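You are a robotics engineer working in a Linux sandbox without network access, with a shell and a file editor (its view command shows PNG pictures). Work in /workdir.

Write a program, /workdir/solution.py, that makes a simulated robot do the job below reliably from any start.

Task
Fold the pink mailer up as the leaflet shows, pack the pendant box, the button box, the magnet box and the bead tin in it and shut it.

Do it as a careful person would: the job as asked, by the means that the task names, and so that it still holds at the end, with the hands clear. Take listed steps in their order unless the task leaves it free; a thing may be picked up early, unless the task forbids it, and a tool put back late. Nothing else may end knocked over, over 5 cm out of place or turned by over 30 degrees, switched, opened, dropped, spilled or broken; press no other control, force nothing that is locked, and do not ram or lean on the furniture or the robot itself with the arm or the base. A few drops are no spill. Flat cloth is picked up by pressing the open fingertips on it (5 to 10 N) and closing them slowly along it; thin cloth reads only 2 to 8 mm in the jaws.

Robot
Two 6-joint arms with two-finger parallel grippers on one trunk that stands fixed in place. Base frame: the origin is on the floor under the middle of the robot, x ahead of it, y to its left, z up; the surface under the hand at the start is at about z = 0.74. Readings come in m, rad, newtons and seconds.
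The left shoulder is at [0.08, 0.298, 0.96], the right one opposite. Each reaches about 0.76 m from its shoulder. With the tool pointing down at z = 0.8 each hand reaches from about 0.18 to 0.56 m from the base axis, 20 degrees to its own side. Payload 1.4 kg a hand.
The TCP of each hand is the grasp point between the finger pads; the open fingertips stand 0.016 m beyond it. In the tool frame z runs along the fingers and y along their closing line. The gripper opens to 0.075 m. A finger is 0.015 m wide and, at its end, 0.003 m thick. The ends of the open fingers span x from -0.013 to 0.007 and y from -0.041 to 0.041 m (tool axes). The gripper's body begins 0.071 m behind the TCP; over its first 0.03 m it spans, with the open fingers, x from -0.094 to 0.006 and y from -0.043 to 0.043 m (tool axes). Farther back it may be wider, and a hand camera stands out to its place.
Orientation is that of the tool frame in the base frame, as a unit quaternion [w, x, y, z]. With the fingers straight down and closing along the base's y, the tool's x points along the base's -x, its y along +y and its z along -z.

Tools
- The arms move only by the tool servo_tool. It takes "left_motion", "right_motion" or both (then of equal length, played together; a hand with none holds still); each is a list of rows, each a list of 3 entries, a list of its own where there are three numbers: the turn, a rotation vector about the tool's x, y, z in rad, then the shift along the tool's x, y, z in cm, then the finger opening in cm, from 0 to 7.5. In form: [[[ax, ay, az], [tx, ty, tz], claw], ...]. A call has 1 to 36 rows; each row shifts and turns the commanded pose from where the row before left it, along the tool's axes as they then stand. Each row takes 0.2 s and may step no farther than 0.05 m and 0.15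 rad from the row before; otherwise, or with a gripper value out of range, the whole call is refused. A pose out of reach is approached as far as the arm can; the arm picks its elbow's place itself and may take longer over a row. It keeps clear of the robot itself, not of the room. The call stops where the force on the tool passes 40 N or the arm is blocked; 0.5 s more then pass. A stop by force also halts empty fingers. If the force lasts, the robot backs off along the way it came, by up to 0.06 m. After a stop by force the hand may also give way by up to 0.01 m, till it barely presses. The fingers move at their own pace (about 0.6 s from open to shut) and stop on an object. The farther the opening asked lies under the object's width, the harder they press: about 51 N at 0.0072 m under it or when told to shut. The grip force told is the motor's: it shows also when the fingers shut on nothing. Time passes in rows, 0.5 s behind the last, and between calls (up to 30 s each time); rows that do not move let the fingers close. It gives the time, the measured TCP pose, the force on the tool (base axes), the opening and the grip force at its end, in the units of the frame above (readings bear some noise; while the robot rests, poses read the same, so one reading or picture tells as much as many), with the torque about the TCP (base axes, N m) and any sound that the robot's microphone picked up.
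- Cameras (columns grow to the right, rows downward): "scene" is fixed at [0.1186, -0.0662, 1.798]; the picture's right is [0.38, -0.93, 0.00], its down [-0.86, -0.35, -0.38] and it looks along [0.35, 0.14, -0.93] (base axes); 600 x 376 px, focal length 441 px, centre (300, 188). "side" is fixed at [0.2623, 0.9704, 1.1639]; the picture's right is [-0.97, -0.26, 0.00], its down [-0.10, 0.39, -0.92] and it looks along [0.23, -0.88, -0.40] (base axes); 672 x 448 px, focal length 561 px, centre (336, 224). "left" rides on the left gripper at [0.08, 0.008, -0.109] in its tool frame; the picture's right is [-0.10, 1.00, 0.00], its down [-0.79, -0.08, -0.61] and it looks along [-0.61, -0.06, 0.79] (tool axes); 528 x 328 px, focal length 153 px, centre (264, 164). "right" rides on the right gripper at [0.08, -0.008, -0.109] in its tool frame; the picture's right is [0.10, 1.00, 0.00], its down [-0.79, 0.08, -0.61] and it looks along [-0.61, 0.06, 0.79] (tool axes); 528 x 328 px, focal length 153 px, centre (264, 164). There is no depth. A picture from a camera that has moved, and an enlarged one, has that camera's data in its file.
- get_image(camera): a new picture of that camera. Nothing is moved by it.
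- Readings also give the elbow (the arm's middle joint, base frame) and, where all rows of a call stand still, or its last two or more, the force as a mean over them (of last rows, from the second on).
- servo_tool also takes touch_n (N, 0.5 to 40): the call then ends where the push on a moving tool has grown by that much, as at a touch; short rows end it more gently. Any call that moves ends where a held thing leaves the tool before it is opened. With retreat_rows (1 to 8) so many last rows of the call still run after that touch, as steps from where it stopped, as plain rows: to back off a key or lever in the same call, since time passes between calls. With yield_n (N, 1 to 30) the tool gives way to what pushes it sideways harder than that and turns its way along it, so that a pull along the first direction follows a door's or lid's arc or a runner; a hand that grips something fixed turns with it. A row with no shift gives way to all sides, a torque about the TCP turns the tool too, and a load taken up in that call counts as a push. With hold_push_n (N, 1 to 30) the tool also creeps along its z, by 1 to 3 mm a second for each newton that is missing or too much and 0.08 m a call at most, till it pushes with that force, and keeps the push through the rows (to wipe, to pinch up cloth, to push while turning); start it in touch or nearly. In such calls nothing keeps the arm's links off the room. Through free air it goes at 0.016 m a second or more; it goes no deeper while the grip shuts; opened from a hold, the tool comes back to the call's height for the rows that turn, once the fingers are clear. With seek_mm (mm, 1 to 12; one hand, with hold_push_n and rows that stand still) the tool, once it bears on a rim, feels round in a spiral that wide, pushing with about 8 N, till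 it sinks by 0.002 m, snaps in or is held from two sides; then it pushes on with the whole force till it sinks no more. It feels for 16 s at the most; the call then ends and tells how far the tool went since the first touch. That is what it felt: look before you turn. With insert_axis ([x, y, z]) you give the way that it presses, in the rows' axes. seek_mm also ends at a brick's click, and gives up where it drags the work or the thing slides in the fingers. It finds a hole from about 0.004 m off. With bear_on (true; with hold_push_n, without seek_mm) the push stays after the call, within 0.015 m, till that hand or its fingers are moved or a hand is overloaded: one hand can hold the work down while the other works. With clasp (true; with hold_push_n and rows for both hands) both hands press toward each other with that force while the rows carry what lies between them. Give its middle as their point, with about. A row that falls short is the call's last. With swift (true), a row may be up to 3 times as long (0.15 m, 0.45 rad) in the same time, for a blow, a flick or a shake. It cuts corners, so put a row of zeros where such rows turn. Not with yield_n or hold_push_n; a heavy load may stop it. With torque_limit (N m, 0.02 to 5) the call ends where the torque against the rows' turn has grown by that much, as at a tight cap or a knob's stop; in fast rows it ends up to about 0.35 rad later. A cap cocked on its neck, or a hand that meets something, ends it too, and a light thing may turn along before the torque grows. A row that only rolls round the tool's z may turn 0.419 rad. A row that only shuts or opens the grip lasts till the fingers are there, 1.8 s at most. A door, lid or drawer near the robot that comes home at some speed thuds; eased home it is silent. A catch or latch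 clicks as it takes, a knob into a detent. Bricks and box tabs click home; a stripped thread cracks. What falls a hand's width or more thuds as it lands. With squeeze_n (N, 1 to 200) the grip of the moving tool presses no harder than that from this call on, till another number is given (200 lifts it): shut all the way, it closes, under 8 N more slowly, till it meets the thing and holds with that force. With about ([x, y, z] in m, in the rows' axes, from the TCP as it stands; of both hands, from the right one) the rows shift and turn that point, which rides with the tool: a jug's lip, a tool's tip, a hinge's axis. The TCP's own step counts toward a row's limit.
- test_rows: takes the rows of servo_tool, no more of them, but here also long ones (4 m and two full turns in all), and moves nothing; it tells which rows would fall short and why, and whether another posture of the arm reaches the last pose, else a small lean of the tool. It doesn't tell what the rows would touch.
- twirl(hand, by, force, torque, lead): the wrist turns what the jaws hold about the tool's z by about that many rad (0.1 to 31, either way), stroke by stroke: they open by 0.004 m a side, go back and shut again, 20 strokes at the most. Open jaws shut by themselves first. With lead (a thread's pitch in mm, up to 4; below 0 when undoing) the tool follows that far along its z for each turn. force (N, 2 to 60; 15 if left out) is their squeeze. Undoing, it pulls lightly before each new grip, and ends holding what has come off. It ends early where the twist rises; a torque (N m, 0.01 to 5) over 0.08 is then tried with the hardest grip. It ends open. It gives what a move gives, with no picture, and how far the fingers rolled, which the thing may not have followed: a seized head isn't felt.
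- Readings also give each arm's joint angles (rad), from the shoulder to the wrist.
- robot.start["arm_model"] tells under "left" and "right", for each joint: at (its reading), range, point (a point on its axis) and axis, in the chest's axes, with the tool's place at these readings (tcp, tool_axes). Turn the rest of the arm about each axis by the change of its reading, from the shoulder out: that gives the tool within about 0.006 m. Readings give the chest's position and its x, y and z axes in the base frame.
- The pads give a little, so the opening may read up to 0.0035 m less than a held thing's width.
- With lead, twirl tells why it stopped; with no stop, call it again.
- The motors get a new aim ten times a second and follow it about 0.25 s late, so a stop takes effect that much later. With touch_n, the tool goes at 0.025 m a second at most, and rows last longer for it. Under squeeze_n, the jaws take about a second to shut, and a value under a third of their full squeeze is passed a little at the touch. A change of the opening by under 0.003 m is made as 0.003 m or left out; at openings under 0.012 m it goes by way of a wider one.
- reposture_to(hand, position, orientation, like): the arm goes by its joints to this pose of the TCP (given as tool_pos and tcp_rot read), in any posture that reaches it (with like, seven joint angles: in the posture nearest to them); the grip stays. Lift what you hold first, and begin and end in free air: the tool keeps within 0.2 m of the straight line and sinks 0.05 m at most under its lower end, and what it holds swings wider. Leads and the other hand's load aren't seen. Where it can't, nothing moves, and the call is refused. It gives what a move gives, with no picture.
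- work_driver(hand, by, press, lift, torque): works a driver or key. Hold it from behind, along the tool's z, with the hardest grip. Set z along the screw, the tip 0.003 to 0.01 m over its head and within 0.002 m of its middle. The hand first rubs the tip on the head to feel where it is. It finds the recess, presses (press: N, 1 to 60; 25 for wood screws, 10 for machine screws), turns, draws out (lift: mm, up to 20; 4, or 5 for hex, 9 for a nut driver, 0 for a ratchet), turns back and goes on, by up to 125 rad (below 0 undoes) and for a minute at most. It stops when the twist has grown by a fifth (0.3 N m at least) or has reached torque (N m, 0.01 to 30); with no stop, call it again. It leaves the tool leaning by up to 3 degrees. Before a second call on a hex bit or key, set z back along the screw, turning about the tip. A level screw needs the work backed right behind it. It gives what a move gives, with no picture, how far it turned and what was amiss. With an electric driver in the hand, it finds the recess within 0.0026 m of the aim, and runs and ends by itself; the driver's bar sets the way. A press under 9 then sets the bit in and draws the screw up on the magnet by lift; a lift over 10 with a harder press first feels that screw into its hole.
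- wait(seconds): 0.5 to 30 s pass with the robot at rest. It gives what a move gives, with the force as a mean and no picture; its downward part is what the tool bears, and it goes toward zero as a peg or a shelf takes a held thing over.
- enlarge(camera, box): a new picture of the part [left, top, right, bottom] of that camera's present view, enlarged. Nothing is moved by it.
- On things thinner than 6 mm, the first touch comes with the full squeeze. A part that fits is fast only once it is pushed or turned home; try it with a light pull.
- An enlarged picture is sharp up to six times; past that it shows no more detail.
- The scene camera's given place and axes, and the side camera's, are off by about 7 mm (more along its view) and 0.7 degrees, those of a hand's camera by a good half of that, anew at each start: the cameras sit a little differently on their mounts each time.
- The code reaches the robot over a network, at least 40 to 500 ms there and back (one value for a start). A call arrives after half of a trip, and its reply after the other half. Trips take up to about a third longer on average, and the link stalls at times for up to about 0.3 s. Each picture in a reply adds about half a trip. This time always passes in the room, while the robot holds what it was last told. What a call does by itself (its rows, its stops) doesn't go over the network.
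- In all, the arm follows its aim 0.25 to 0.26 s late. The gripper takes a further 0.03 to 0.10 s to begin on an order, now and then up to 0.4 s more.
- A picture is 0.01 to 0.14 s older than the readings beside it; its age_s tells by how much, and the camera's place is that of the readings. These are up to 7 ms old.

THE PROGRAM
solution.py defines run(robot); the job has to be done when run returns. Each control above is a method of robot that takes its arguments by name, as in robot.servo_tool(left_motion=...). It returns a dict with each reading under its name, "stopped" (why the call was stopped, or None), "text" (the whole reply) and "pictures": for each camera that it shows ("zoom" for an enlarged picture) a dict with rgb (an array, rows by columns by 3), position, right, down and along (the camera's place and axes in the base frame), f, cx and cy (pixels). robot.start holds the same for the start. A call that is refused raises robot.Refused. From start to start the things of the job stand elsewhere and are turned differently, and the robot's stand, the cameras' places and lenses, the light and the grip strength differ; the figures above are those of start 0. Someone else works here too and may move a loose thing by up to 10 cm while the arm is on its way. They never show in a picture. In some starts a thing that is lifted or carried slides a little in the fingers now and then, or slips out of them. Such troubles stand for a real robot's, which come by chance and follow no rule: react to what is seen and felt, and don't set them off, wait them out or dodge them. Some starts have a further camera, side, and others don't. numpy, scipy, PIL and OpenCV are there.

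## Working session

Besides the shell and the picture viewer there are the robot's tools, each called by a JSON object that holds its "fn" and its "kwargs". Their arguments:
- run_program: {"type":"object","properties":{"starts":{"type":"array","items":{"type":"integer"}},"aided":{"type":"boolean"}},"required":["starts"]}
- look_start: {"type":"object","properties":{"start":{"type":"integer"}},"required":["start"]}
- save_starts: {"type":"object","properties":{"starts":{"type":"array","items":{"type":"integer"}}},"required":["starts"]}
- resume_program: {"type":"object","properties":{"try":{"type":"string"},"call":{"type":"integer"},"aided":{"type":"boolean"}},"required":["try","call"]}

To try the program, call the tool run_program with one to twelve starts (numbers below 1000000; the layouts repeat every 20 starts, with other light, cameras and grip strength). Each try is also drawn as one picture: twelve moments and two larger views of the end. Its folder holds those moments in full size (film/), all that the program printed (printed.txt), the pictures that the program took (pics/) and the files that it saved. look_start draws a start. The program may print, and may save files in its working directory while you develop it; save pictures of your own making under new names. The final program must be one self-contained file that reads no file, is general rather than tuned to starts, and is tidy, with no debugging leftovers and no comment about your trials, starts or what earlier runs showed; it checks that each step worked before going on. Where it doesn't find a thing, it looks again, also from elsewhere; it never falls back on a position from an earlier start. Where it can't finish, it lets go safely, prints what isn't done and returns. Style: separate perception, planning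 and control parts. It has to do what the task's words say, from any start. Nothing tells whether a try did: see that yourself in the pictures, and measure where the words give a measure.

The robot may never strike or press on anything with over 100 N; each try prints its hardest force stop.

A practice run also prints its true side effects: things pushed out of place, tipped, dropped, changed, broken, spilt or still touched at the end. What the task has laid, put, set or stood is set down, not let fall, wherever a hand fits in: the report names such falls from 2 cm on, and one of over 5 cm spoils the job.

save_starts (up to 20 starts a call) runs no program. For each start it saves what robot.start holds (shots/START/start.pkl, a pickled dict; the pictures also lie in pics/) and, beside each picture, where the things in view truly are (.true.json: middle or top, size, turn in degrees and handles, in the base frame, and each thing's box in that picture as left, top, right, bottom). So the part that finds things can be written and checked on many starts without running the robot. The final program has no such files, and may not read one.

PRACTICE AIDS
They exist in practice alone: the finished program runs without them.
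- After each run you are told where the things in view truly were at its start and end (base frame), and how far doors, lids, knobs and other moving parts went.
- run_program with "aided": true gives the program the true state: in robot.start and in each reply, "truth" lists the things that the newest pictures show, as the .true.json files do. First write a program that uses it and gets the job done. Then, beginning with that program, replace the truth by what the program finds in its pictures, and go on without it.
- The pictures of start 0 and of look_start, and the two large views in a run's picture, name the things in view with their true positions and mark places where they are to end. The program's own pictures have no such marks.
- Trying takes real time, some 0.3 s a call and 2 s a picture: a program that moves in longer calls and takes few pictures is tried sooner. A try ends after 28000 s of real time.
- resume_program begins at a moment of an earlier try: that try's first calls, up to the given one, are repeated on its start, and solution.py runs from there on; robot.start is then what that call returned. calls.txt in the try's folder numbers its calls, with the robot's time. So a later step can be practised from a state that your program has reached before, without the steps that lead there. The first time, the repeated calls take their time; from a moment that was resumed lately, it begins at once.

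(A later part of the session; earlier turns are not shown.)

```bash
cd /workdir && cat src/70_close.py src/80_job.py src/55_pack.py dev/main.py dev/devx.py dev/mk.sh
```

```text
class Closing(Folding):
    """Steps 6 and 7 of the leaflet."""

    def move_box(self, x):
        self.hold("left")
        self.box = Mailer((x, 0, TABLE), -90, self.box.folds)
        self.held = on_side_wall(self.box, "left", 0, 12, 46)
        self.arms.go("left", self.held, speed=100)
        self.arms.settle("left", self.held)

    def fold_wing(self, hand, goal=163.0):
        """Sweeps a wing round with one finger, by opening and shutting the hand, while the other finger backs the lid."""
        arms, box = self.arms, self.box
        start = box.folds[hand + " wing"]
        ready = round_wing(box, hand, start, 14)
        arms.go(hand, offset(box, backed(ready, 65), (0, -40, 0)), backed(ready, 45), ready)
        moving(self, hand + " wing")
        for angles in (np.linspace(start, 90, 7), np.linspace(105, goal, 5)):
            arms.go(hand, *[round_wing(box, hand, a) for a in angles], speed=50)
            say(self, "wing %d" % angles[-1], (hand, SIDE[hand]), OTHER[hand])
        arms.wait(4)
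        say(self, "dwelt", hand)
        clear = round_wing(box, hand, 80)
        arms.go(hand, *[round_wing(box, hand, a) for a in (145, 125, 105)], clear, backed(clear, 60), speed=100)
        box.folds[hand + " wing"] = 98
        moving(self)

    def press_rim(self, hand, force=14):
        pose = on_rim(self.box, hand)
        self.arms.go(hand, shifted(backed(pose, 70), 20 * UP), shifted(pose, 10 * UP))
        self.arms.settle(hand, shifted(pose, 10 * UP))
        self.arms.go(hand, pose, loaded(hand, pose, -force * UP), speed=50)
        say(self, "rim", hand)

    def fold_tuck(self, hand, goal=101.0):
        arms, box = self.arms, self.box
        now = box.folds["lid"], box.folds["tuck"]
        moving(self, "back")
        arms.go(hand, *[on_tuck(with_lid(box, *folds), hand) for folds in np.linspace(now, (-20, goal), 8)[1:]], speed=100)
        arms.wait(4)
        say(self, "tuck", hand, OTHER[hand])
        arms.go(hand, *[on_tuck(with_lid(box, *folds), hand) for folds in ((-12, 80), (-5, 62))], speed=100)
        self.let_go(hand, depth=45)
        box.folds.update({"lid": -3, "tuck": 57})
        moving(self)

    def shut_lid(self, hand):
        """Squeezes the tuck toward the lid till its tip has passed behind the front wall, then presses the lid down."""
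        arms, box = self.arms, self.box
        ready = over_ridge(box, hand, 8, 12)
        arms.go(hand, offset(box, backed(ready, 40), (0, -10, 15)), ready)
        moving(self, "back")
        states = [(box.folds["lid"], box.folds["tuck"], 8), (2, 85, 2), (10, 107, -2), (36, 109, 15), (59, 108, 30)]
        for first, last in zip(states, states[1:]):
            arms.go(hand, *[over_ridge(with_lid(box, lid, tuck), hand, tilt) for lid, tuck, tilt in np.linspace(first, last, 4)[1:]], speed=60)
            say(self, "ridge %s" % (last,), (hand, SIDE[hand]), OTHER[hand])

        def pressing(lid, tilt, w, force):
            return self.exerting(hand, on_lid(with_lid(box, lid, 90), hand, tilt, w), force * vec(0, -cos(lid), -sin(lid)), -SIDE[hand])

        for state in ((62, 27, 56, 2), (66, 20, 65, 3), (70, 12, 74, 3), (77, 4, 74, 4), (84, -2, 74, 4), (90, -8, 74, 4), (90, -8, 74, 8)):
            arms.go(hand, pressing(*state), speed=50)
            say(self, "down %s" % (state,), (hand, -SIDE[hand]))
        arms.wait(4)
        say(self, "pressed", (hand, -SIDE[hand]))
        box.folds.update({"lid": 90, "tuck": 90})
        self.lift_off(*HANDS, height=70)
        self.rest()


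class Job(Closing):
    def survey(self):
        """Looks at the flat blank from several postures, which shows the errors of arms and cameras."""
        stations = ((330, 300, 170, 5, 0, 0), (420, 250, 90, 35, 10, 0), (300, 130, 110, 5, 25, 70), (450, 130, 120, 15, 0, 80),
                    (320, 200, 70, 20, 15, 20))
        for station in stations:
            self.arms.move({hand: [over_table(hand, *station)] for hand in HANDS})
            self.box = self.eyes.find_flat(self.box)

    def first_place(self):
        """Where the flat blank is worked on: on the table, and short of what stands behind."""
        return Mailer((min(max(335, self.table.front + 50), self.table.back - 318), 0, TABLE), -90)

    def clear_table(self):
        self.find_items(*ITEMS)
        log("table", self.table.front, self.table.back)
        self.clear = clearance(self.table, self.box, self.first_place())
        for name in ITEMS:
            if self.clear[self.table.cells(self.items[name].xy)] < 50:
                self.park(name)

    def place_blank(self):
        goal = self.first_place()
        for _ in range(9):
            self.arms.move({hand: [at_rest(goal, hand)] for hand in HANDS})
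            self.box = self.eyes.find_flat(self.box)
            if np.linalg.norm(self.box.origin - goal.origin) < 10 and abs(wrap(self.box.yaw - goal.yaw)) < 3:
                return
            self.slide(next_stroke(self.box, goal))
        raise Failure("could not slide the blank into place")


class Packing(Moves):
    """Finds the items, puts them aside and stacks them in the mailer."""

    def look_for(self, *names):
        """Looks over the table, with the arms out of the way, till all of these have been seen. Gives those that weren't."""
        missing = {name: self.items[name].xy if name in self.items else self.box.origin[:2] for name in names}
        for lookout in LOOKOUTS:
            self.arms.move({hand: [over_table(hand, *lookout)] for hand in HANDS})
            table, items = self.eyes.scan_table(self.box, missing)
            self.table = self.table or table
            self.items.update(items)
            missing = {name: place for name, place in missing.items() if name not in items}
            if not missing:
                break
        return list(missing)

    def find_items(self, *names):
        missing = self.look_for(*names)
        if missing and self.look_for(*missing):
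            raise Failure("could not find the " + " or the ".join(missing))

    def others(self, name):
        return [item for item in self.items.values() if item.name != name]

    def reach_for(self, hand, item, leans):
        """Brings the open hand over an item. Gives the grasp, or None if there is none."""
        for heading, lean, width in grasps(hand, item, self.others(item.name), leans):
            pose = on_item(item.xy, heading, lean)
            way = [shifted(pose, z * UP) for z in (HOVER + 60, HOVER)]
            if not touches(self.box, hand, pose) and self.arms.can_go(hand, *way, pose, shifted(pose, (-24, 0, -2))):
                self.arms.go(hand, *way)
                return heading, lean, width
        return None

    def drag_nearer(self, hand, item):
        """Pulls an item that no grasp reaches toward the middle of the hand's range, with a fingertip on its top."""
        arms, s = self.arms, SIDE[hand]
        outward = turn(bearing(hand, item.xy) * UP)
        pull = 60 * unit(vec(430, -330 * s, 0) - (*item.xy, 0))
        for lean in (20, 0, 35, 50):
            R = outward @ axes((sin(lean), 0, -cos(lean)), (0, -s, 0))
            pose = Pose(vec(*item.xy, TABLE + ITEM_HEIGHT) + pull / 8 - R @ FINGERTIP, R, 0.0)
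            way = [shifted(pose, 90 * UP), shifted(pose, 10 * UP)]
            if not touches(self.box, hand, pose, 3) and arms.can_go(hand, *way, pose, shifted(pose, pull)):
                arms.go(hand, *way)
                arms.go(hand, loaded(hand, pose, -5 * UP), loaded(hand, shifted(pose, pull), pull / 30 - 5 * UP), speed=50, may_stop=True)
                say(self, "dragged", hand)
                self.lift_off(hand)
                return
        raise Failure("the %s lies out of reach" % item.name)

    def pick(self, name, leans):
        """Takes an item, where the hand's own camera shows it. Gives the hand and the grasp, or None if it needs other leans."""
        arms = self.arms
        for _ in range(8):
            item = self.items[name]
            hand = "left" if item.xy[1] > 0 else "right"
            grasp = self.reach_for(hand, item, leans)
            if not grasp and len(leans) == 1:
                return None
            if grasp:
                seen = self.eyes.identify([name], item.xy, 24, hand)
                if seen:
                    self.items[name] = seen
                    heading, lean, width = grasp
                    swing = 0 if name == "bead tin" else wrap(seen.yaw - item.yaw, 90 if name == "magnet box" else 180)
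                    if abs(swing) > 12 or np.linalg.norm(seen.xy - item.xy) > 14:
                        continue
                    if self.close_on(hand, on_item(seen.xy, heading + swing, lean), width):
                        return hand, heading + swing, lean, width
                arms.shift(hand, 80 * UP)
            else:
                self.drag_nearer(hand, item)
            self.find_items(name)
        raise Failure("could not take hold of the " + name)

    def close_on(self, hand, pose, width):
        arms = self.arms
        if not arms.go(hand, shifted(pose, 22 * UP), may_stop=True):
            arms.settle(hand, shifted(pose, 22 * UP))
            arms.shift(hand, -22 * UP, touch_n=10, may_stop=True)
        say(self, "down", hand)
        if arms.tip(hand)[2] < TABLE + 10:
            arms.shift(hand, 0 * UP, w=0, squeeze_n=ITEM_SQUEEZE, may_stop=True)
            say(self, "closed on %d" % width, hand)
            if self.holds(hand, width):
                return True
        arms.shift(hand, 0 * UP, w=75, may_stop=True)
        arms.shift(hand, HOVER * UP)
        return False

    def holds(self, hand, width):
        return -5 < self.arms.as_read(hand).w - width < 3

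    def bring(self, hand, width, *poses, **options):
        """Carries the item through these poses. Tells whether it is still in the fingers."""
        stopped = self.arms.go(hand, *poses, carrying=True, may_stop=True, **options)
        say(self, "brought", hand)
        return self.holds(hand, width) and "left the tool" not in (stopped or "")

    def set_down(self, hand, width, z):
        """Lowers the held item till it bears, the fingertips no lower than z, and lets go."""
        arms = self.arms
        done = self.bring(hand, width, shifted(arms.aim(hand), (z - arms.tip(hand)[2]) * UP), speed=20, touch_n=5)
        arms.go(hand, arms.pose(hand)._replace(w=min(width + 12, 75)))
        return done

    def park(self, name):
        """Sets an item down at the side, where it is out of the way and easy to take."""
        arms = self.arms
        for _ in range(4):
            hand, heading, lean, width = self.pick(name, (LEAN, 32, 38, 13, 0, -7))
            item, z = self.items[name], arms.tip(hand)[2]
            spot = parking_spot(self.table, self.clear, hand, self.others(name))
            swing = wrap(bearing(hand, spot) - bearing(hand, item.xy))
            for swing in (swing, 0, -heading):
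                way = [on_item(xy, heading + a, lean, z + up, 0) for xy, a, up in ((item.xy, 0, 28), (spot, swing, 28), (spot, swing, 8))]
                if arms.can_go(hand, *way):
                    break
            done = self.bring(hand, width, *way, speed=150) and self.set_down(hand, width, z - 3)
            arms.shift(hand, 100 * UP)
            if done:
                self.items[name] = item._replace(xy=spot, yaw=item.yaw + swing)
                return
            self.find_items(name)
        raise Failure("could not put the %s aside" % name)

    def stow(self, name, level):
        """Takes an item to the stack in the middle of the mailer."""
        arms, box = self.arms, self.box
        grasp = self.pick(name, (LEAN,))
        if not grasp:
            self.park(name)
            return
        hand, _, _, width = grasp
        depth = arms.tip(hand)[2] - TABLE
        way = into_box(box, hand, level, depth)
        if self.bring(hand, width, shifted(arms.aim(hand), 28 * UP), *way[:-1], speed=150):
            arms.settle(hand, way[-2], carrying=True, may_stop=True)
            if self.holds(hand, width) and self.bring(hand, width, shifted(arms.aim(hand), way[-1].p - way[-2].p), speed=80):
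                self.set_down(hand, width, TABLE + BOARD + depth - 3)
        say(self, "stowed", hand)
        arms.shift(hand, max(TABLE + WALL + 30 - arms.tip(hand)[2], 0) * UP, speed=120)
        if abs(box.local(arms.tip(hand))[0]) < 175:
            arms.go(hand, *[shifted(pose, 10 * UP, arms.aim(hand).w) for pose in way[2:0:-1]])

    def pack(self):
        """Stacks the items in the mailer. One that shows neither there nor on the table is noted."""
        level = 0
        for name in ITEMS:
            self.find_items(name)
            for _ in range(6):
                self.stow(name, level)
                self.arms.move({hand: [over_table(hand, *LOOKOUTS[0])] for hand in HANDS})
                if self.eyes.identify([name], self.box.origin[:2], 24, z=TABLE + BOARD + (level + 1) * ITEM_HEIGHT):
                    level += 1
                    break
                if self.look_for(name):
                    self.doubts.append("the %s is neither on the table nor to be seen in the mailer" % name)
                    break
            else:
                raise Failure("could not pack the " + name)
            del self.items[name]
def run(robot):
    job,at=begin(robot)
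    flat={'left':(-148,-35),'right':(148,-35)}
    def cal():
        job.survey(); log(job.arms.errors)
    def mid(x,flat_=False):
        def f():
            job.slide(vec(x,0,740),-90,flat); job.rest()
            if flat_: job.box=job.eyes.find_flat(job.box)
            else: job.look()
        return f
    def crease():
        job.pin('right',20,22,16,0,(-4,0,-26)); job.crease_side('left',22); job.lift_off('right'); job.rest(); job.look(left_top=3,left_inner=12,left_outer=3)
    H=dict(left_top=2,left_inner=8)
    def backear():
        job.grip('left',on_handle(job.box)); job.crease_by_ear('back',65); job.carry(345); job.let_go('left'); job.rest(); job.look(back=10,right_back_ear=10,**H)
    def back(): job.raise_back(); job.look(back=6,lid=4,tuck=4,**H)
    def frontear(): job.grip('left',on_handle(job.box)); job.carry(445); job.crease_by_ear('front',66); job.let_go('left'); job.rest(); job.look(front=10,back=3,right_front_ear=10,**H)
    def front(): job.raise_front(); job.lift_off('left'); job.rest(); job.look(front=6,back=4,lid=2,right_back_ear=10,**H)
    def rcrease():
        job.pin('left',-15,-12,18,20,(4,0,-26)); job.crease_side('right',-22,16); job.lift_off('left'); job.rest(); job.look(right_inner=12,right_top=3,right_outer=3,back=3,front=3)
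    def lears():
        job.hold('right'); job.start_back_ear('left'); job.fold_ear('left','back'); job.fold_ear('left','front'); job.rest('left'); job.box.folds['back']=72
        job.look(back=10,left_front_ear=10,left_back_ear=10); job.right_back_wall('left'); job.let_go('left'); job.box.folds['back']=86; job.rest('left'); job.look(back=5)
    def rears():
        job.start_back_ear('right'); job.fold_ear('right','back'); job.fold_ear('right','front'); job.rest('right'); job.look(front=5,back=5,right_front_ear=10,right_back_ear=10)
    def side(h):
        def f():
            job.lock_side(h)
            if h=='left': job.hold(h); job.let_go('right'); job.box.folds.update({'back':84}); job.rest('right')
            else: job.let_go(h,depth=55); job.rest(h)
            job.look(front=3,back=8)
        return f
    def pack(): job.move_box(415); job.let_go('left'); job.rest(); job.look(back=5,lid=2,tuck=2)
    def rwing(): job.grip('left',on_tuck(job.box,'left'),50,45); job.fold_wing('right')
    def lwing():
        job.grip('right',on_tuck(job.box,'right'),50,45); job.let_go('left'); job.fold_wing('left'); job.rest('left'); job.look(back=3,lid=3,tuck=3,left_wing=10,right_wing=10)
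    def tuck(): job.press_rim('left'); job.fold_tuck('right'); job.look(back=6,lid=6,tuck=10)
    def shut(): job.shut_lid('right'); job.arms.wait(5); job.look(back=5,lid=8,front=3); snap(job,(0,0,60),250)
    stages(job,at,[('cal',cal),('clear',job.clear_table),('place',job.place_blank),('crease',crease),('back',backear),('back2',back),('front',frontear),('rcrease',rcrease),('front2',front),('lears',lears),
        ('lside',lambda:job.roll_side('left')),('llock',side('left')),('rears',rears),('rside',lambda:job.roll_side('right')),
        ('rlock',side('right')),('move',pack),('pack',job.pack),('rwing',rwing),('lwing',lwing),('tuck',tuck),('shut',shut),('end',None)])

# ---- development aids
import os, sys, glob, pickle, builtins, time
np.set_printoptions(precision=1,suppress=True,linewidth=220)
def log(*a):
    if os.environ.get('DRY'): builtins.print(*a); return
    with open('log.txt','a') as f: builtins.print(*a,file=f)
def startno():
    m=re.search(r'start(\d+)',os.getcwd()); return int(m.group(1)) if m else int(os.environ.get('START',16))
TN={'front wall':'front','back wall':'back','lid':'lid','tuck flap':'tuck'}
for _h in HANDS: TN.update({_h+' front ear':_h+' front ear',_h+' back ear':_h+' back ear',_h+' lid wing':_h+' wing',_h+' outer wall':_h+' outer',_h+' wall top':_h+' top',_h+' inner wall':_h+' inner'})
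def short(n): return {'base':'BASE','front':'FW','back':'BW','lid':'LID','tuck':'TK'}.get(n) or ''.join(w[0] for w in n.split()).upper()
class Spy:
    """wraps the robot: keeps truth, counts calls, records"""
    def __init__(s,robot):
        s.r=robot; s.start=robot.start; s.Refused=robot.Refused; s.n=0; s.things={}; s.fresh={}; s.rec=[]; s.note(robot.start); s.last=robot.start
    def note(s,r):
        if r.get('truth'):
            s.fresh={t['name']:t for t in r['truth']}; s.things.update(s.fresh)
    def folds(s,fresh=True): return {TN[n[12:]]:t['now'] for n,t in (s.fresh if fresh else s.things).items() if 'now' in t and n[12:] in TN}
    def __getattr__(s,name):
        def f(**k):
            r=getattr(s.r,name)(**k); s.n+=1; s.note(r)
            if 'time' in r: s.last=r
            extra=[l for l in r['text'].split('\n') if l and not re.match(r'(time|left_|right_|chest|left joints|right joints|stops so far|picture|camera)',l) and 'changed by as much' not in l]
            if extra and name not in('get_image','enlarge','test_rows'): log('   [%d]'%s.n,' / '.join(extra)[:260])
            return r
        return f
def truth(s):
    """true base pose in my frame"""
    m=s.fresh.get('pink mailer')
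    if not m: return None
    G=s.__dict__.get('gauge',np.eye(4)); return apply(G,np.array(m['centre'])*1000),m['yaw']+np.degrees(np.arctan2(G[1,0],G[0,0])),m['tilt']
def say(job,tag,*hands):
    if os.environ.get('DRY'): return
    s=job.arms.robot; a=job.arms; o='%d t%.0f %s'%(s.n,a.reading['time'],tag); b=job.box; M=b.frame()[:3,:3]
    I=lambda v:','.join('%d'%x for x in np.round(v))
    for h in hands:
        f=0
        if isinstance(h,tuple): h,f=h
        p=a.pose(h); o+=' |%s %s lag %s F %s'%(h[0],I(b.local(fingertip(p,f))),I(a.lag(h)@M),I(a.force(h)@M))+(' w%.0f'%p.w if p.w>2 else '')
    m=truth(s)
    if m:
        d=b.local(m[0]); dy=wrap(m[1]-b.yaw)
        if np.abs(d[:2]).max()>1.5 or abs(dy)>.6 or m[2]: o+=' |box %s %+.0f t%s'%(I(d),dy,m[2])
    seen=s.__dict__.setdefault('said',{}); ch={n:v for n,v in s.folds().items() if abs(v-seen.get(n,0))>1.5}; seen.update(ch)
    log(o,'|',' '.join('%s=%.0f'%(short(n),v) for n,v in ch.items()))
def seen(eyes,fit,guess=None,doubtful=(),fixed=()):
    s=eyes.arms.robot; m=s.fresh.get('pink mailer'); b=fit.box; o='   see %d (%.0f,%.0f,%.1f) sc %.2f'%(s.n,*b.origin[:2],b.yaw,fit.score())
    if m and 'scene' in [n[0] for n in fit.names]:
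        s.gauge=b.frame()@np.linalg.inv(Mailer((m['centre'][0]*1000,m['centre'][1]*1000,TABLE),m['yaw']).frame())
    elif m: t=truth(s); o+=' miss %s %.1f'%(b.local(t[0])[:2],wrap(t[1]-b.yaw))
    T=s.folds(False)
    o+=' '+' '.join('%s=%.0f/%.0f'%(short(n),v,T.get(n,0)) for n,v in b.folds.items() if n in doubtful or abs(v-T.get(n,0))>4)
    log(o)
    s.looks=s.__dict__.get('looks',0)+1
    pickle.dump(dict(views=[dict(rgb=v.rgb.astype(np.uint8),f=v.f,centre=v.centre,given=v.given,name=v.name,pose=v.pose and tuple(v.pose),hidden=np.packbits(v.hidden)) for v in fit.views],errors=fit.known,
        doubtful=doubtful,fixed=fixed,start=((guess or fit.start).origin,(guess or fit.start).yaw,(guess or fit.start).folds),truth=truth(s),folds=T,things=s.things,gauge=s.__dict__.get('gauge')),open('see_%03d.pkl'%s.n,'wb'))
def seen_item(eyes,view,fits):
    s=eyes.arms.robot; b=max(fits,key=lambda i:i.score); t=s.fresh.get(b.name) or s.things.get(b.name); o='   item %d %s %s (%.0f,%.0f,%.0f) '%(s.n,view.name,b.name[:3],*b.xy,b.yaw)+' '.join('%.2f'%f.score for f in fits)
    if t:
        G=s.__dict__.get('gauge',np.eye(4)); c=apply(G,np.array(t['centre'])*1000); o+=' miss %s'%(c[:2]-b.xy)
        if b.name!='bead tin': o+=' %.0f'%wrap(t['yaw']+np.degrees(np.arctan2(G[1,0],G[0,0]))-b.yaw,90)
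    log(o); v=view
    pickle.dump(dict(views=[dict(rgb=v.rgb.astype(np.uint8),f=v.f,centre=v.centre,given=v.given,name=v.name,pose=v.pose and tuple(v.pose),hidden=np.packbits(v.hidden))],errors=eyes.errors,start=((0,0,0),0),fits=[tuple(f) for f in fits],things=s.things,gauge=s.__dict__.get('gauge')),open('item_%03d.pkl'%s.n,'wb'))
def tipped(job,a): job.tipped=a
def moving(job,*names): job.moving=names
def snap(job,X=(0,0,50),size=450,cam='side'):
    s=job.arms.robot
    if os.environ.get('DRY'): return s.snap(job)
    if 'cams' not in s.__dict__: s.cams=dict(s.start['pictures'])
    if cam not in s.cams or cam in HANDS: 
        try: s.cams[cam]=s.get_image(camera=cam)['pictures'][cam]
        except s.Refused: return snap(job,X,size,'scene')
        if cam in HANDS: return
    p=s.cams[cam]; d=job.box.world(X)/1000-p['position']; z=d@p['along']; H,W=p['rgb'].shape[:2]
    u=np.array([p['cx']+p['f']*(d@p['right'])/z,p['cy']+p['f']*(d@p['down'])/z]); hh=min(H/2,size/2000*p['f']/z); hw=hh*W/H
    u=np.clip(u,[hw,hh],[W-hw,H-hh]); s.enlarge(camera=cam,box=[int(u[0]-hw),int(u[1]-hh),int(u[0]+hw),int(u[1]+hh)])
def checkpoint(job,tag):
    s=job.arms.robot
    if os.environ.get('DRY'): log('== ',tag); return
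    st=dict(tag=tag,n=s.n,time=s.last['time'],told={h:tuple(v) for h,v in job.arms.told.items()},errors=job.arms.errors,doubt=job.eyes.doubt,gauge=s.__dict__.get('gauge'),whole={k:{**v.__dict__,'pose':v.pose and tuple(v.pose),'rgb':0,'pink':0,'colour':0} for k,v in job.eyes.whole.items()},table=job.table and job.table.__dict__,items={k:tuple(v) for k,v in job.items.items()},box=job.box and (job.box.origin,job.box.yaw,job.box.folds),things=s.things,said=s.__dict__.get('said',{}),
            cams={k:v for k,v in s.__dict__.get('cams',s.start['pictures']).items() if k in('side','scene')},extra={k:v for k,v in job.__dict__.items() if k in('clear','held_at','doubts')},held=tuple(job.__dict__.get('held') or ()))
    pickle.dump(st,open('ck_%03d_%s_t%.2f.pkl'%(s.n,tag,st['time']),'wb')); log('== checkpoint',tag,'call',s.n,'t%.0f'%st['time'])
def revive(c,d):
    o=c.__new__(c); o.__dict__.update(d); return o
def begin(robot):
    s=Spy(robot); t=robot.start['time']
    if t<1: return Job(s),None
    run,tag=open('/workdir/dev/from').read().split()
    st=pickle.load(open(glob.glob('/workdir/runs/%s_start%d/ck_*_%s_t*.pkl'%(run,startno(),tag))[0],'rb')); assert abs(st['time']-t)<8,(st['time'],t)
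    if 'left_tool_pos' not in s.start: s.start={**s.start,**robot.wait(seconds=.5)}; st['n']+=1
    job=Job.__new__(Job); a=job.arms=Arms(s); a.errors=st['errors']; a.told={h:Pose(*v) for h,v in st['told'].items()}
    e=job.eyes=Eyes.__new__(Eyes); e.arms=a; e.errors=a.errors; e.doubt=st['doubt']; e.whole={k:revive(View,{**v,'pose':v['pose'] and Pose(*v['pose'])}) for k,v in st['whole'].items()}; job.table=st['table'] and revive(TableMap,st['table']); job.items={k:Item(*v) for k,v in st['items'].items()}
    job.box=Mailer(*st['box']); s.things={**st['things'],**s.things}; s.said=st['said']; s.cams=st['cams']; s.n=st['n']; s.gauge=st['gauge']; job.__dict__.update(st['extra']); job.held=st.get('held') and Pose(*st['held'])
    log('resumed at',st['tag'],st['n']); return job,st['tag']
def stages(job,at,steps):
    names=[n for n,f in steps]; stop=open('/workdir/dev/stop').read().strip() if not os.environ.get('DRY') else ''
    for n,f in steps[names.index(at) if at else 0:]:
        try:
            checkpoint(job,n)
            if n==stop or f is None: return
            f()
        except Exception as e:
            import traceback; log('FAILURE',repr(e),[(x.name,x.lineno) for x in traceback.extract_tb(e.__traceback__)[-4:]]); return
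    checkpoint(job,'end')
def loadsee(f):
    d=pickle.load(open(f,'rb')); V=[]
    for x in d['views']:
        v=View(dict(rgb=x['rgb'],f=x['f'],cx=x['centre'][0],cy=x['centre'][1],right=x['given'][:3,0],down=x['given'][:3,1],along=x['given'][:3,2],position=x['given'][:3,3]/1000),x['name'],x['pose'] and Pose(*x['pose']))
        v.hidden=np.unpackbits(x['hidden'])[:v.hidden.size].reshape(v.hidden.shape); v.camera=v.placed(d['errors']); V.append(v)
    d['views']=V; d['start']=Mailer(*d['start']); return d
def overlay(view,box,scale=1):
    img=np.ascontiguousarray(np.clip(view.rgb,0,255).astype(np.uint8)[...,::-1]); img[view.hidden>0]=img[view.hidden>0]*.6+np.array([60,0,0])
    img=cv2.resize(img,None,fx=scale,fy=scale,interpolation=cv2.INTER_CUBIC)
    i,px,n,d=pink_borders(view,box)
    if len(i):
        o,w=find_steps(view,px,n,np.clip(2.5*d,2.5,80))
        for p,oo,ww,dd in zip(px,o,w,d): cv2.circle(img,tuple(((p*scale-.5)*16).astype(int)),20,(0,255,0) if ww>.4 and abs(oo)<1.8*np.hypot(.5,.8*dd) else (255,0,0),-1,cv2.LINE_AA,4)
    return img
def loadpic(f):
    import json; from PIL import Image
    d=json.load(open(f[:-4]+'.json')); d['rgb']=np.array(Image.open(f).convert('RGB')); return d
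def sheet(ims,cols,out='/workdir/pics/m.png'):
    H=max(i.shape[0] for i in ims); W=max(i.shape[1] for i in ims); ims=[np.pad(i,((0,H-i.shape[0]),(0,W-i.shape[1]),(0,0))) for i in ims]; ims+=[ims[0]*0]*(-len(ims)%cols)
    cv2.imwrite(out,np.vstack([np.hstack(ims[i:i+cols]) for i in range(0,len(ims),cols)]))
#!/bin/bash
# mk.sh [main] -> solution.py (development build)
cd /workdir; cat src/[0-8]*.py dev/devx.py ${1:-dev/main.py} > solution.py; python3 -m py_compile solution.py
```

```bash
cd /workdir && cat src/35_plan.py src/40_arms.py
```

```text
# ----------------------------------------------------------------------------
# Planning: where a hand has to be, for a mailer in a given state. Places and
# directions are written in the mailer's frame.
# ----------------------------------------------------------------------------

FRONTWARD = (0, -1, 0)


def offset(box, pose, by, w=None):
    return shifted(pose, box.direction(by), w)


def backed(pose, distance, w=None):
    """The pose drawn back along the fingers."""
    return shifted(pose, -distance * pose.R[:, 2], w)


def at_rest(box, hand):
    """Beside the mailer, where the hand's camera sees all of it."""
    return over_table(hand, max(box.origin[0] - 60, 320), 280, 185, 20, 15, 10)._replace(w=0.0)


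def in_place(box, x):
    """The mailer square in front of the robot, with its lid away."""
    return Mailer((x, 0, TABLE), -90, box.folds)


def is_near(box, goal, shift, swing):
    return np.linalg.norm(box.origin - goal.origin) < shift and abs(wrap(box.yaw - goal.yaw)) < swing


def pinning(box, hand, x, y, lean, forward):
    """Shut fingers on the flat card, leaning toward the hand's own side."""
    return box.tool((x, y, BOARD), (-SIDE[hand] * tan(lean), tan(forward), -1), FRONTWARD)


def on_handle(box, w=0.0, slope=0.0):
    """The left hand astride the creased inner wall, with the blank raised by slope about its right end."""
    raised = box.folded({"left inner": max(box.folds["left inner"], 30)})
    pose = raised.tool((-216, 24, BOARD / 2), (1, 0, 0), FRONTWARD, w, panel="left inner")
    return moved(nudge(np.r_[0, 0, 0, box.direction((0, slope, 0))], box.world((INNER_EDGE, 0, 0))), pose)


def on_ear(box, wall, angle, bend, w=0.0, lower=None):
    """The right hand astride an ear that is bent against its wall. lower: the gap to the finger beneath."""
    side, skew, y = (1, 15, 88) if wall == "back" else (-1, 28, 98)
    ear = f"right {wall} ear"
    tip = (101, side * y, BOARD / 2 + (0 if lower is None else w / 2 - lower))
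    return box.folded({wall: angle, ear: bend}).tool(tip, (-cos(skew), -side * sin(skew), 0), FRONTWARD, w, panel=ear)


def behind_back_wall(box, a):
    """The right hand's shut fingers behind the lid, and from 130 degrees on behind the wall itself."""
    r = np.interp(a, (100, 118, 132), (198, 150, 66))
    gap = max(4.5, 27 * cos(a) + 6 * sin(a))
    tip = (np.interp(a, (70, 100), (30, -10)), FRONT + r * cos(a) + gap * sin(a), max(BOARD / 2 + r * sin(a) - gap * cos(a), 10))
    return box.tool(tip, (np.interp(a, (100, 135), (-1, -0.6)), np.interp(a, (90, 125, 145), (0.25, -0.35, -0.25)), -0.7), FRONTWARD)


def against_lid(box, hand, a, way):
    """Shut fingers against the tuck flap, with the back wall at a: behind it (way 1) or in front of it (way -1)."""
    s = SIDE[hand]
    tip = (s * 48, FRONT + 195 * cos(a) + 4.5 * way * sin(a), 195 * sin(a) - 4.5 * way * cos(a))
    return box.tool(tip, (-s, 0 if way > 0 else 0.6, -0.7), (s, -1 - way, 0))


def before_front_wall(box, a, tilt=30.0):
    """The right hand's shut fingers against the front wall: its edge rides up their flank, then their tip pushes."""
    if a < 90 - tilt:
        y, z = -FRONT - WALL * cos(a) + 22 * sin(tilt) - 8 * cos(tilt), WALL * sin(a) - 22 * cos(tilt) - 8 * sin(tilt)
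    else:
        r = np.interp(a, (70, 100), (56, 65))
        y, z = -FRONT - r * cos(a) - 4.5 * sin(a), BOARD / 2 + r * sin(a) - 4.5 * cos(a)
    return box.tool((-45, y, max(z, 8)), (-0.25, tan(tilt), -1), (1, 0, 0))


def on_front_wall(box, hand, w=0.0, a=88.0, x=62.0, lean=30.0):
    """A hand astride the upright front wall."""
    s = SIDE[hand]
    return box.folded({"front": a}).tool((s * x, -RIM + 34, BOARD / 2), (-s * sin(lean), cos(lean), 0), (s, 0, 0), w, panel="front")


def ear_point(box, hand, wall, a, gap, height):
    """A point just outside an ear that is folded by a, in the mailer's frame."""
    ear = f"{hand} {wall} ear"
    flat = (SIDE[hand] * (EAR_FOLD + 35), (FRONT + height) * (1 if wall == "back" else -1), BOARD / 2 - gap)
    return box.local(apply(box.folded({ear: a}).panel_frames()[ear], flat))


def under_wing(box, hand, a, gap=6.0):
    """Shut fingers that come in from the side, below the lid's wing, to start a back ear."""
    s, swing = SIDE[hand], np.interp(a, (0, 50, 100), (0, 12, 35))
    return box.tool(ear_point(box, hand, "back", a, gap, 14), (-s * cos(swing), sin(swing), -tan(45)), (-s * sin(swing), -cos(swing), 0))


def outside_ear(box, hand, wall, a, gap=0.0):
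    """Shut fingers that come from above and push an ear round."""
    s = SIDE[hand]
    forward = 24 if wall == "back" else np.interp(a, (0, 140), (14, -4))
    tip = ear_point(box, hand, wall, a, gap + np.interp(a, (0, 90, 150), (5, 7, 5)), 13 if wall == "back" else 18)
    return box.tool(tip, (-s * tan(38), tan(forward), -1), (s, 0, 0))


def on_back_ear(box, hand, angle):
    """A hand astride a folded back ear, with the back wall at this angle."""
    s, ear = SIDE[hand], hand + " back ear"
    tip = (s * (EAR_FOLD + 33), FRONT + 50, BOARD / 2)
    return box.folded({"back": angle, ear: 90}).tool(tip, (-s * sin(38), -cos(38), 0), (s, 0, 0), panel=ear)


def with_side(box, hand, outer, fold):
    """The mailer with an outer wall raised, and the two folds above it bent by fold in all."""
    top = np.interp(fold, (0, 100, 180), (0, 25, 90))
    return box.folded({hand + " outer": outer, hand + " top": top, hand + " inner": fold - top})


def on_inner(box, hand, outer, fold, w=0.0):
    """A hand astride the free edge of an inner wall."""
    s = SIDE[hand]
    return with_side(box, hand, outer, fold).tool((s * 216, -12, BOARD / 2), (-s, 0.36, 0), FRONTWARD, w, panel=hand + " inner")


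def scooping(box, hand, outer):
    """An open hand with one fingertip on the outer wall. The other finger turns the inner wall over."""
    s = SIDE[hand]
    lean, forward, w, y = (np.interp(outer, (45, 90), values) for values in ((58, 27), (10, 27), (62, 67), (-10, 4)))
    tip = (s * (SIDE_FOLD + 56 * cos(outer) + 3 * sin(outer)), y, BOARD / 2 + 56 * sin(outer) - 3 * cos(outer))
    return box.tool(tip, (-s * tan(lean), tan(forward) / cos(lean), -1), FRONTWARD, w, -s)


def squeezing(box, hand, fold):
    """One finger on the upright outer wall, the other on the inner wall as that comes down."""
    s, lean = SIDE[hand], np.interp(fold, (90, 110, 180), (25, 22, 0))
    flat = (s * (INNER_FOLD + 54), 9, -np.interp(fold, (90, 160), (2.5, 0)))
    tip = box.local(apply(with_side(box, hand, 90, fold).panel_frames()[hand + " inner"], flat))
    return box.tool(tip, (-s * tan(lean), tan(29), -1), FRONTWARD, (SIDE_FOLD + 2 - s * tip[0]) / cos(lean), s)


def on_side_wall(box, hand, w=0.0, y=-8.0, forward=26.0, z=38.0):
    """A hand astride a finished side wall."""
    return box.tool((SIDE[hand] * EAR_FOLD, y, z), (0, tan(forward), -1), FRONTWARD, w)


def over_side_wall(box, hand, w, z, roll=0.0):
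    """A hand astride a rolled side wall, leaning so that its palm can bear on the top. roll turns the fingertips outward."""
    s = SIDE[hand]
    return moved(nudge(np.r_[0, 0, 0, box.direction((0, -s * roll, 0))], box.world((s * EAR_FOLD, 0, 81))), on_side_wall(box, hand, w, 13, 32, z))


def on_tuck(box, hand, w=0.0):
    """A hand astride a corner of the tuck flap."""
    s, lean = SIDE[hand], max(72 - box.folds["back"] - box.folds["lid"] - box.folds["tuck"], 0)
    tip, pointing, camera = (s * 40, TUCK_FOLD + 42, BOARD / 2), (-s * cos(20), -sin(20) * cos(lean), -sin(20) * sin(lean)), (0, -cos(lean), -sin(lean))
    return box.tool(tip, pointing, camera, w, panel="tuck")


def round_wing(box, hand, a, behind=0.0):
    """One finger behind the lid, the other on a wing that is folded by a."""
    s, reach, gap = SIDE[hand], 46, np.interp(a, (0, 90, 160), (4.5, 2.5, 1.5))
    out, ahead = reach * cos(a) + gap * sin(a), BOARD / 2 + reach * sin(a) - gap * cos(a)
    return box.tool((s * (WING_FOLD + out), 184, ahead - behind), (-s, -0.45, 0), (0, -1, 0), max(ahead + 1, 0), s, panel="lid")


def on_rim(box, hand):
    """Shut fingers on top of a side wall, clear of the lid and its wings."""
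    s = SIDE[hand]
    return box.tool((s * 78.5, -18, 81), (-s * tan(33), tan(15), -1), FRONTWARD)


def over_ridge(box, hand, tilt, gap=0.0):
    """One finger on the tuck flap and the other behind the lid."""
    s, frames = SIDE[hand], box.panel_frames()
    front = box.local(apply(frames["tuck"], (s * 25, TUCK_FOLD + 46, -1 - gap)))
    to_lid = np.linalg.inv(frames["lid"]) @ box.frame()
    w = -(apply(to_lid, front)[2] + 1 + gap) / (to_lid[2, :3] @ vec(0, cos(tilt), sin(tilt)))
    return box.tool(front, (-s * tan(32), sin(tilt), -cos(tilt)), (s, 0, 0), np.clip(w, 40, 74), s)


def on_lid(box, hand, tilt, w, back=34.0):
    """The rear finger on the lid, this far from the tuck's fold."""
    s = SIDE[hand]
    tip = box.local(apply(box.panel_frames()["lid"], (s * 25, TUCK_FOLD - back, -1)))
    return box.tool(tip, (-s * tan(32), sin(tilt), -cos(tilt)), (s, 0, 0), w, -s)


def with_lid(box, lid, tuck):
    return box.folded({"back": 89, "lid": lid, "tuck": tuck})


# ---- the things to pack. These places are in the base frame.

LEAN = 26.0  # with which the wedge of the fingers fits between the front wall and the lid
HOVER = 50.0
LOOKOUTS = ((230, 500, 200, 0, 0, 30), (260, 110, 150, 25, 0, 70), (420, 460, 170, 0, 10, 0))


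def over_table(hand, x, y, z, lean, forward, roll):
    """An open hand, y to its own side and z over the table, that leans to that side and has its camera rolled to it."""
    s = SIDE[hand]
    return Pose(vec(x, -s * y, TABLE + z), axes((tan(forward), s * tan(lean), -1), (-cos(roll), -s * sin(roll), 0)), 75.0)


def on_item(xy, heading, lean, z=TABLE + 3.5, w=75.0):
    """A hand that points down and toward the heading, with its fingertips either side of an item."""
    ahead = vec(cos(heading), sin(heading), 0)
    R = axes(ahead * sin(lean) - UP * cos(lean), -ahead)
    return Pose(vec(*xy, z) - R @ FINGERTIP, R, w)


def bearing(hand, xy):
    return np.degrees(np.arctan2(*(xy - shoulder(hand)[:2])[::-1]))


def touches(box, hand, pose, margin=8.0):
    """Whether a hand that comes down to this pose would meet the mailer's raised panels."""
    edges = outline_points(box.panel_frames())
    edges = edges[edges[:, 2] > TABLE + 10]
    points = (np.concatenate([edges - z * UP for z in range(0, 100, 20)]) - pose.p) @ pose.R
    hulls = [ConvexHull(piece).equations for piece in gripper_solids(hand, pose.w)]
    return any(((points @ hull[:, :3].T + hull[:, 3]).max(1) < margin).any() for hull in hulls)


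def grasps(hand, item, others, leans):
    """The ways to take an item, as heading, lean and width, the handiest first."""
    outward, ways = bearing(hand, item.xy), []
    for k in range(12 if item.name == "bead tin" else 4):
        heading = wrap(outward + 30 * k if item.name == "bead tin" else item.yaw + 90 * k)
        width = ITEMS[item.name][1 - k % 2]
        for lean in leans:
            pose = on_item(item.xy, heading, lean)
            leeway = min(joints_for(hand, shifted(pose, z * UP))[1] for z in (0, HOVER))
            gap = min([np.linalg.norm(fingertip(pose, finger)[:2] - other.xy) for finger in (1, -1) for other in others] + [50])
            if leeway > 3:
                cost = abs(wrap(heading - outward)) / 45 + (width - 44) / 16 + abs(lean - LEAN) / 15 + max(13 - leeway, 0) / 5 + (50 - gap) / 4
                ways.append((cost, heading, lean, width))
    return [way[1:] for way in sorted(ways)]


def into_box(box, hand, level, depth):
    """The way of a hand from beside the mailer to just over the stack. Its fingertips are depth above the item's underside."""
    s, top = SIDE[hand], BOARD + level * ITEM_HEIGHT
    places = ((s * 175, -25, 28), (s * 150, -25, WALL + 26), (0, -20, WALL + 26), (0, 0, WALL + 20), (0, 0, max(top + 10, 30)))
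    return [on_item(box.world(place)[:2], box.yaw + 90, LEAN, TABLE + place[2] + depth, 0) for place in places]


def slide_stages(start, goal, count):
    """The flat blank on its way, turning about its hub."""
    stages = []
    for share in np.linspace(0, 1, count):
        yaw = start.yaw + share * wrap(goal.yaw - start.yaw)
        hub = start.world(HUB) + share * (goal.world(HUB) - start.world(HUB))
        stages.append(Mailer(hub - turn(yaw * UP) @ HUB, yaw, start.folds))
    return stages


def next_stroke(box, goal):
    """As far toward the goal as the hands can turn the blank at one go."""
    swing = wrap(goal.yaw - box.yaw)
    yaw = box.yaw + swing / np.ceil(abs(swing) / 50 + 1e-6)
    return Mailer(goal.world(HUB) - turn(yaw * UP) @ HUB, yaw, box.folds)


def finger_spot(hand, stages, edge):
    """The point of the blank by which a hand best drags it through these stages."""
    grid = np.stack(np.meshgrid(np.arange(-230, 231, 10.0), np.arange(-120, 291, 10.0)), -1).reshape(-1, 2)
    spots = vec(*[(*p, BOARD) for p in grid if any(cv2.pointPolygonTest(panel.outline.astype(np.float32), tuple(p), True) > 11 for panel in PANELS.values())])
    places = np.array([stage.world(spots) for stage in stages])
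    ideal = np.array([(min(stage.world(HUB)[0], 400), stage.world(HUB)[1] - 150 * SIDE[hand]) for stage in stages])
    awkward = np.linalg.norm(places[..., :2] - ideal[:, None], axis=-1) + 4 * np.maximum(max(edge + 30, 280) - places[..., 0], 0)
    return spots[awkward.max(0).argmin()]


def clearance(table, box, goal):
    """For each cell of the map, its distance from where the mailer passes or the hands work on it."""
    used = (np.abs(table.y) < 315).astype(np.uint8)
    for _ in range(4):
        for stage in slide_stages(box, next_stroke(box, goal), 12):
            for corners in stage.corners():
                cv2.fillPoly(used, [np.transpose(table.cells(corners[:, :2])[::-1]).astype(np.int32)], 1)
        box = stage
    return ndimage.distance_transform_edt(used == 0) * table.cell


def parking_spot(table, clear, hand, others):
    """A bare place at the hand's side, out of the mailer's way."""
    def distance(xy):
        return np.linalg.norm(table.places - xy, axis=-1)

    bare = table.shown & ~table.taken | np.any([distance(spot) < 50 for spot in table.spots], 0)
    room = np.min([ndimage.distance_transform_edt(bare) * table.cell - 50, clear - 60] + [distance(other.xy) - 105 for other in others], 0)
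    return table.places[np.unravel_index((distance((440, -380 * SIDE[hand])) + 10 * np.maximum(-room, 0)).argmin(), room.shape)]


# ----------------------------------------------------------------------------
# Control
# ----------------------------------------------------------------------------

ROW_TIME, ROW_SHIFT, ROW_TURN, CALL_ROWS = 0.2, 48.0, 8.3, 36
ITEM_SQUEEZE, FULL_SQUEEZE = 25, 200


def as_rows(way):
    return [[np.radians(turn_between(a.R, b.R)).tolist(), (a.R.T @ (b.p - a.p) / 10).tolist(), float(np.clip(b.w / 10, 0, 7.5))]
            for a, b in zip(way, way[1:])]


class Arms:
    """Moves the hands through poses. These are true poses, as far as the arms' errors are known."""

    def __init__(self, robot):
        self.robot, self.reading, self.heard = robot, robot.start, ""
        self.errors = {hand: np.zeros(9) for hand in HANDS}
        self.told = {hand: self.as_read(hand) for hand in HANDS}

    def call(self, name, **arguments):
        reply = getattr(self.robot, name)(**arguments)
        if "left_tool_pos" in reply:
            self.reading = reply
        self.heard += " ".join(re.findall(r"heard: .*", reply["text"]))
        return reply

    def as_read(self, hand):
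        w, x, y, z = self.reading[hand + "_tcp_rot"]
        return Pose(1000 * vec(*self.reading[hand + "_tool_pos"]), Rotation.from_quat([x, y, z, w]).as_matrix(),
                    1000 * self.reading[hand + "_grip_width"])

    def to_true(self, hand, pose):
        return moved(misreading(hand, joints_for(hand, pose)[0], self.errors[hand]), pose)

    def to_told(self, hand, pose):
        errors = self.errors[hand]
        q = joints_for(hand, shifted(pose, -errors[:3]))[0] - errors[3:]
        return within_joints(hand, moved(np.linalg.inv(misreading(hand, q, errors)), pose))

    def pose(self, hand):
        return self.to_true(hand, self.as_read(hand))

    def aim(self, hand):
        return self.to_true(hand, self.told[hand])

    def tip(self, hand, finger=0):
        return fingertip(self.pose(hand), finger)

    def force(self, hand):
        return vec(*self.reading[hand + "_contact_force"])

    def lag(self, hand):
        """From where the fingertip is to where it was told to be."""
        return fingertip(self.aim(hand)) - self.tip(hand)

    def wait(self, seconds):
        self.call("wait", seconds=seconds)

    def move(self, ways, speed=200.0, spin=40.0, carrying=False, may_stop=False, **options):
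        """Takes each hand through its list of poses, in step. Gives the reason of a stop, which fails unless it may stop.

        The robot stops when a thing leaves the fingers. Unless they are carrying it, the move then goes on."""
        count = max(map(len, ways.values()))
        ahead = [{hand: self.to_told(hand, way[min(i, len(way) - 1)]) for hand, way in ways.items()} for i in range(count)]
        for _ in range(30):
            rows = [{hand: self.told[hand] for hand in ways}]
            for goal in ahead:
                legs = {hand: (rows[-1][hand], goal[hand]) for hand in ways}
                count = max(max(np.linalg.norm(b.p - a.p) / min(speed * ROW_TIME, ROW_SHIFT),
                                np.linalg.norm(turn_between(a.R, b.R)) / min(spin * ROW_TIME, ROW_TURN)) for a, b in legs.values())
                count = max(1, int(np.ceil(count - 1e-3)))
                rows += [{hand: between(a, b, (k + 1) / count) for hand, (a, b) in legs.items()} for k in range(count)]
            stopped, last = self.play(rows[:CALL_ROWS + 1], options)
            ahead = rows[last + (not stopped):]
            if not ahead or stopped and (carrying or "left the tool" not in stopped):
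                break
        if stopped and not may_stop:
            raise Failure("a move was stopped: " + stopped)
        return stopped

    def play(self, rows, options):
        """One call. Gives the reason of a stop, and the last row that was begun."""
        ways = {hand: [row[hand] for row in rows] for hand in rows[0]}
        reply = self.call("servo_tool", **{hand + "_motion": as_rows(way) for hand, way in ways.items()}, **options)
        short = re.search(r"hand out of reach.*", reply["text"])
        stopped = reply["stopped"] or (short and short.group(0))
        row = re.search(r"row (\d+)", stopped or "")
        last = min(int(row.group(1)), len(rows) - 1) if row else len(rows) - 1
        for hand, way in ways.items():
            a, b, now = way[last - 1], way[last], self.as_read(hand)
            step = b.p - a.p
            if "now the measured one" in (stopped or "") or hand + " hand out of reach" in reply["text"]:
                self.told[hand] = now._replace(w=b.w)
            elif stopped and step @ step > 1e-6:
                self.told[hand] = b._replace(p=a.p + step * ((now.p - a.p) @ step) / (step @ step))
            else:
                self.told[hand] = b
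        return stopped, last

    def can_go(self, hand, *poses):
        """Whether the arm would get through these poses, by the robot's own test."""
        way = [self.told[hand]] + [self.to_told(hand, pose) for pose in poses]
        way = way[:1] + [between(a, b, share) for a, b in zip(way, way[1:]) for share in (0.25, 0.5, 0.75, 1)]
        return "fall short" not in self.call("test_rows", **{hand + "_motion": as_rows(way)})["text"]

    def go(self, hand, *poses, **options):
        return self.move({hand: list(poses)}, **options)

    def shift(self, hand, by, w=None, **options):
        return self.go(hand, shifted(self.aim(hand), by, w), **options)

    def settle(self, hand, pose, finger=0, rounds=2, limit=12.0, **options):
        """Adds to the command what the arm gives under its load, so that the fingertip gets to the pose."""
        for _ in range(rounds):
            miss = fingertip(pose, finger) - self.tip(hand, finger)
            if np.linalg.norm(miss) < 1.5:
                break
            self.shift(hand, miss * min(1.0, limit / np.linalg.norm(miss)), speed=60, **options)
```

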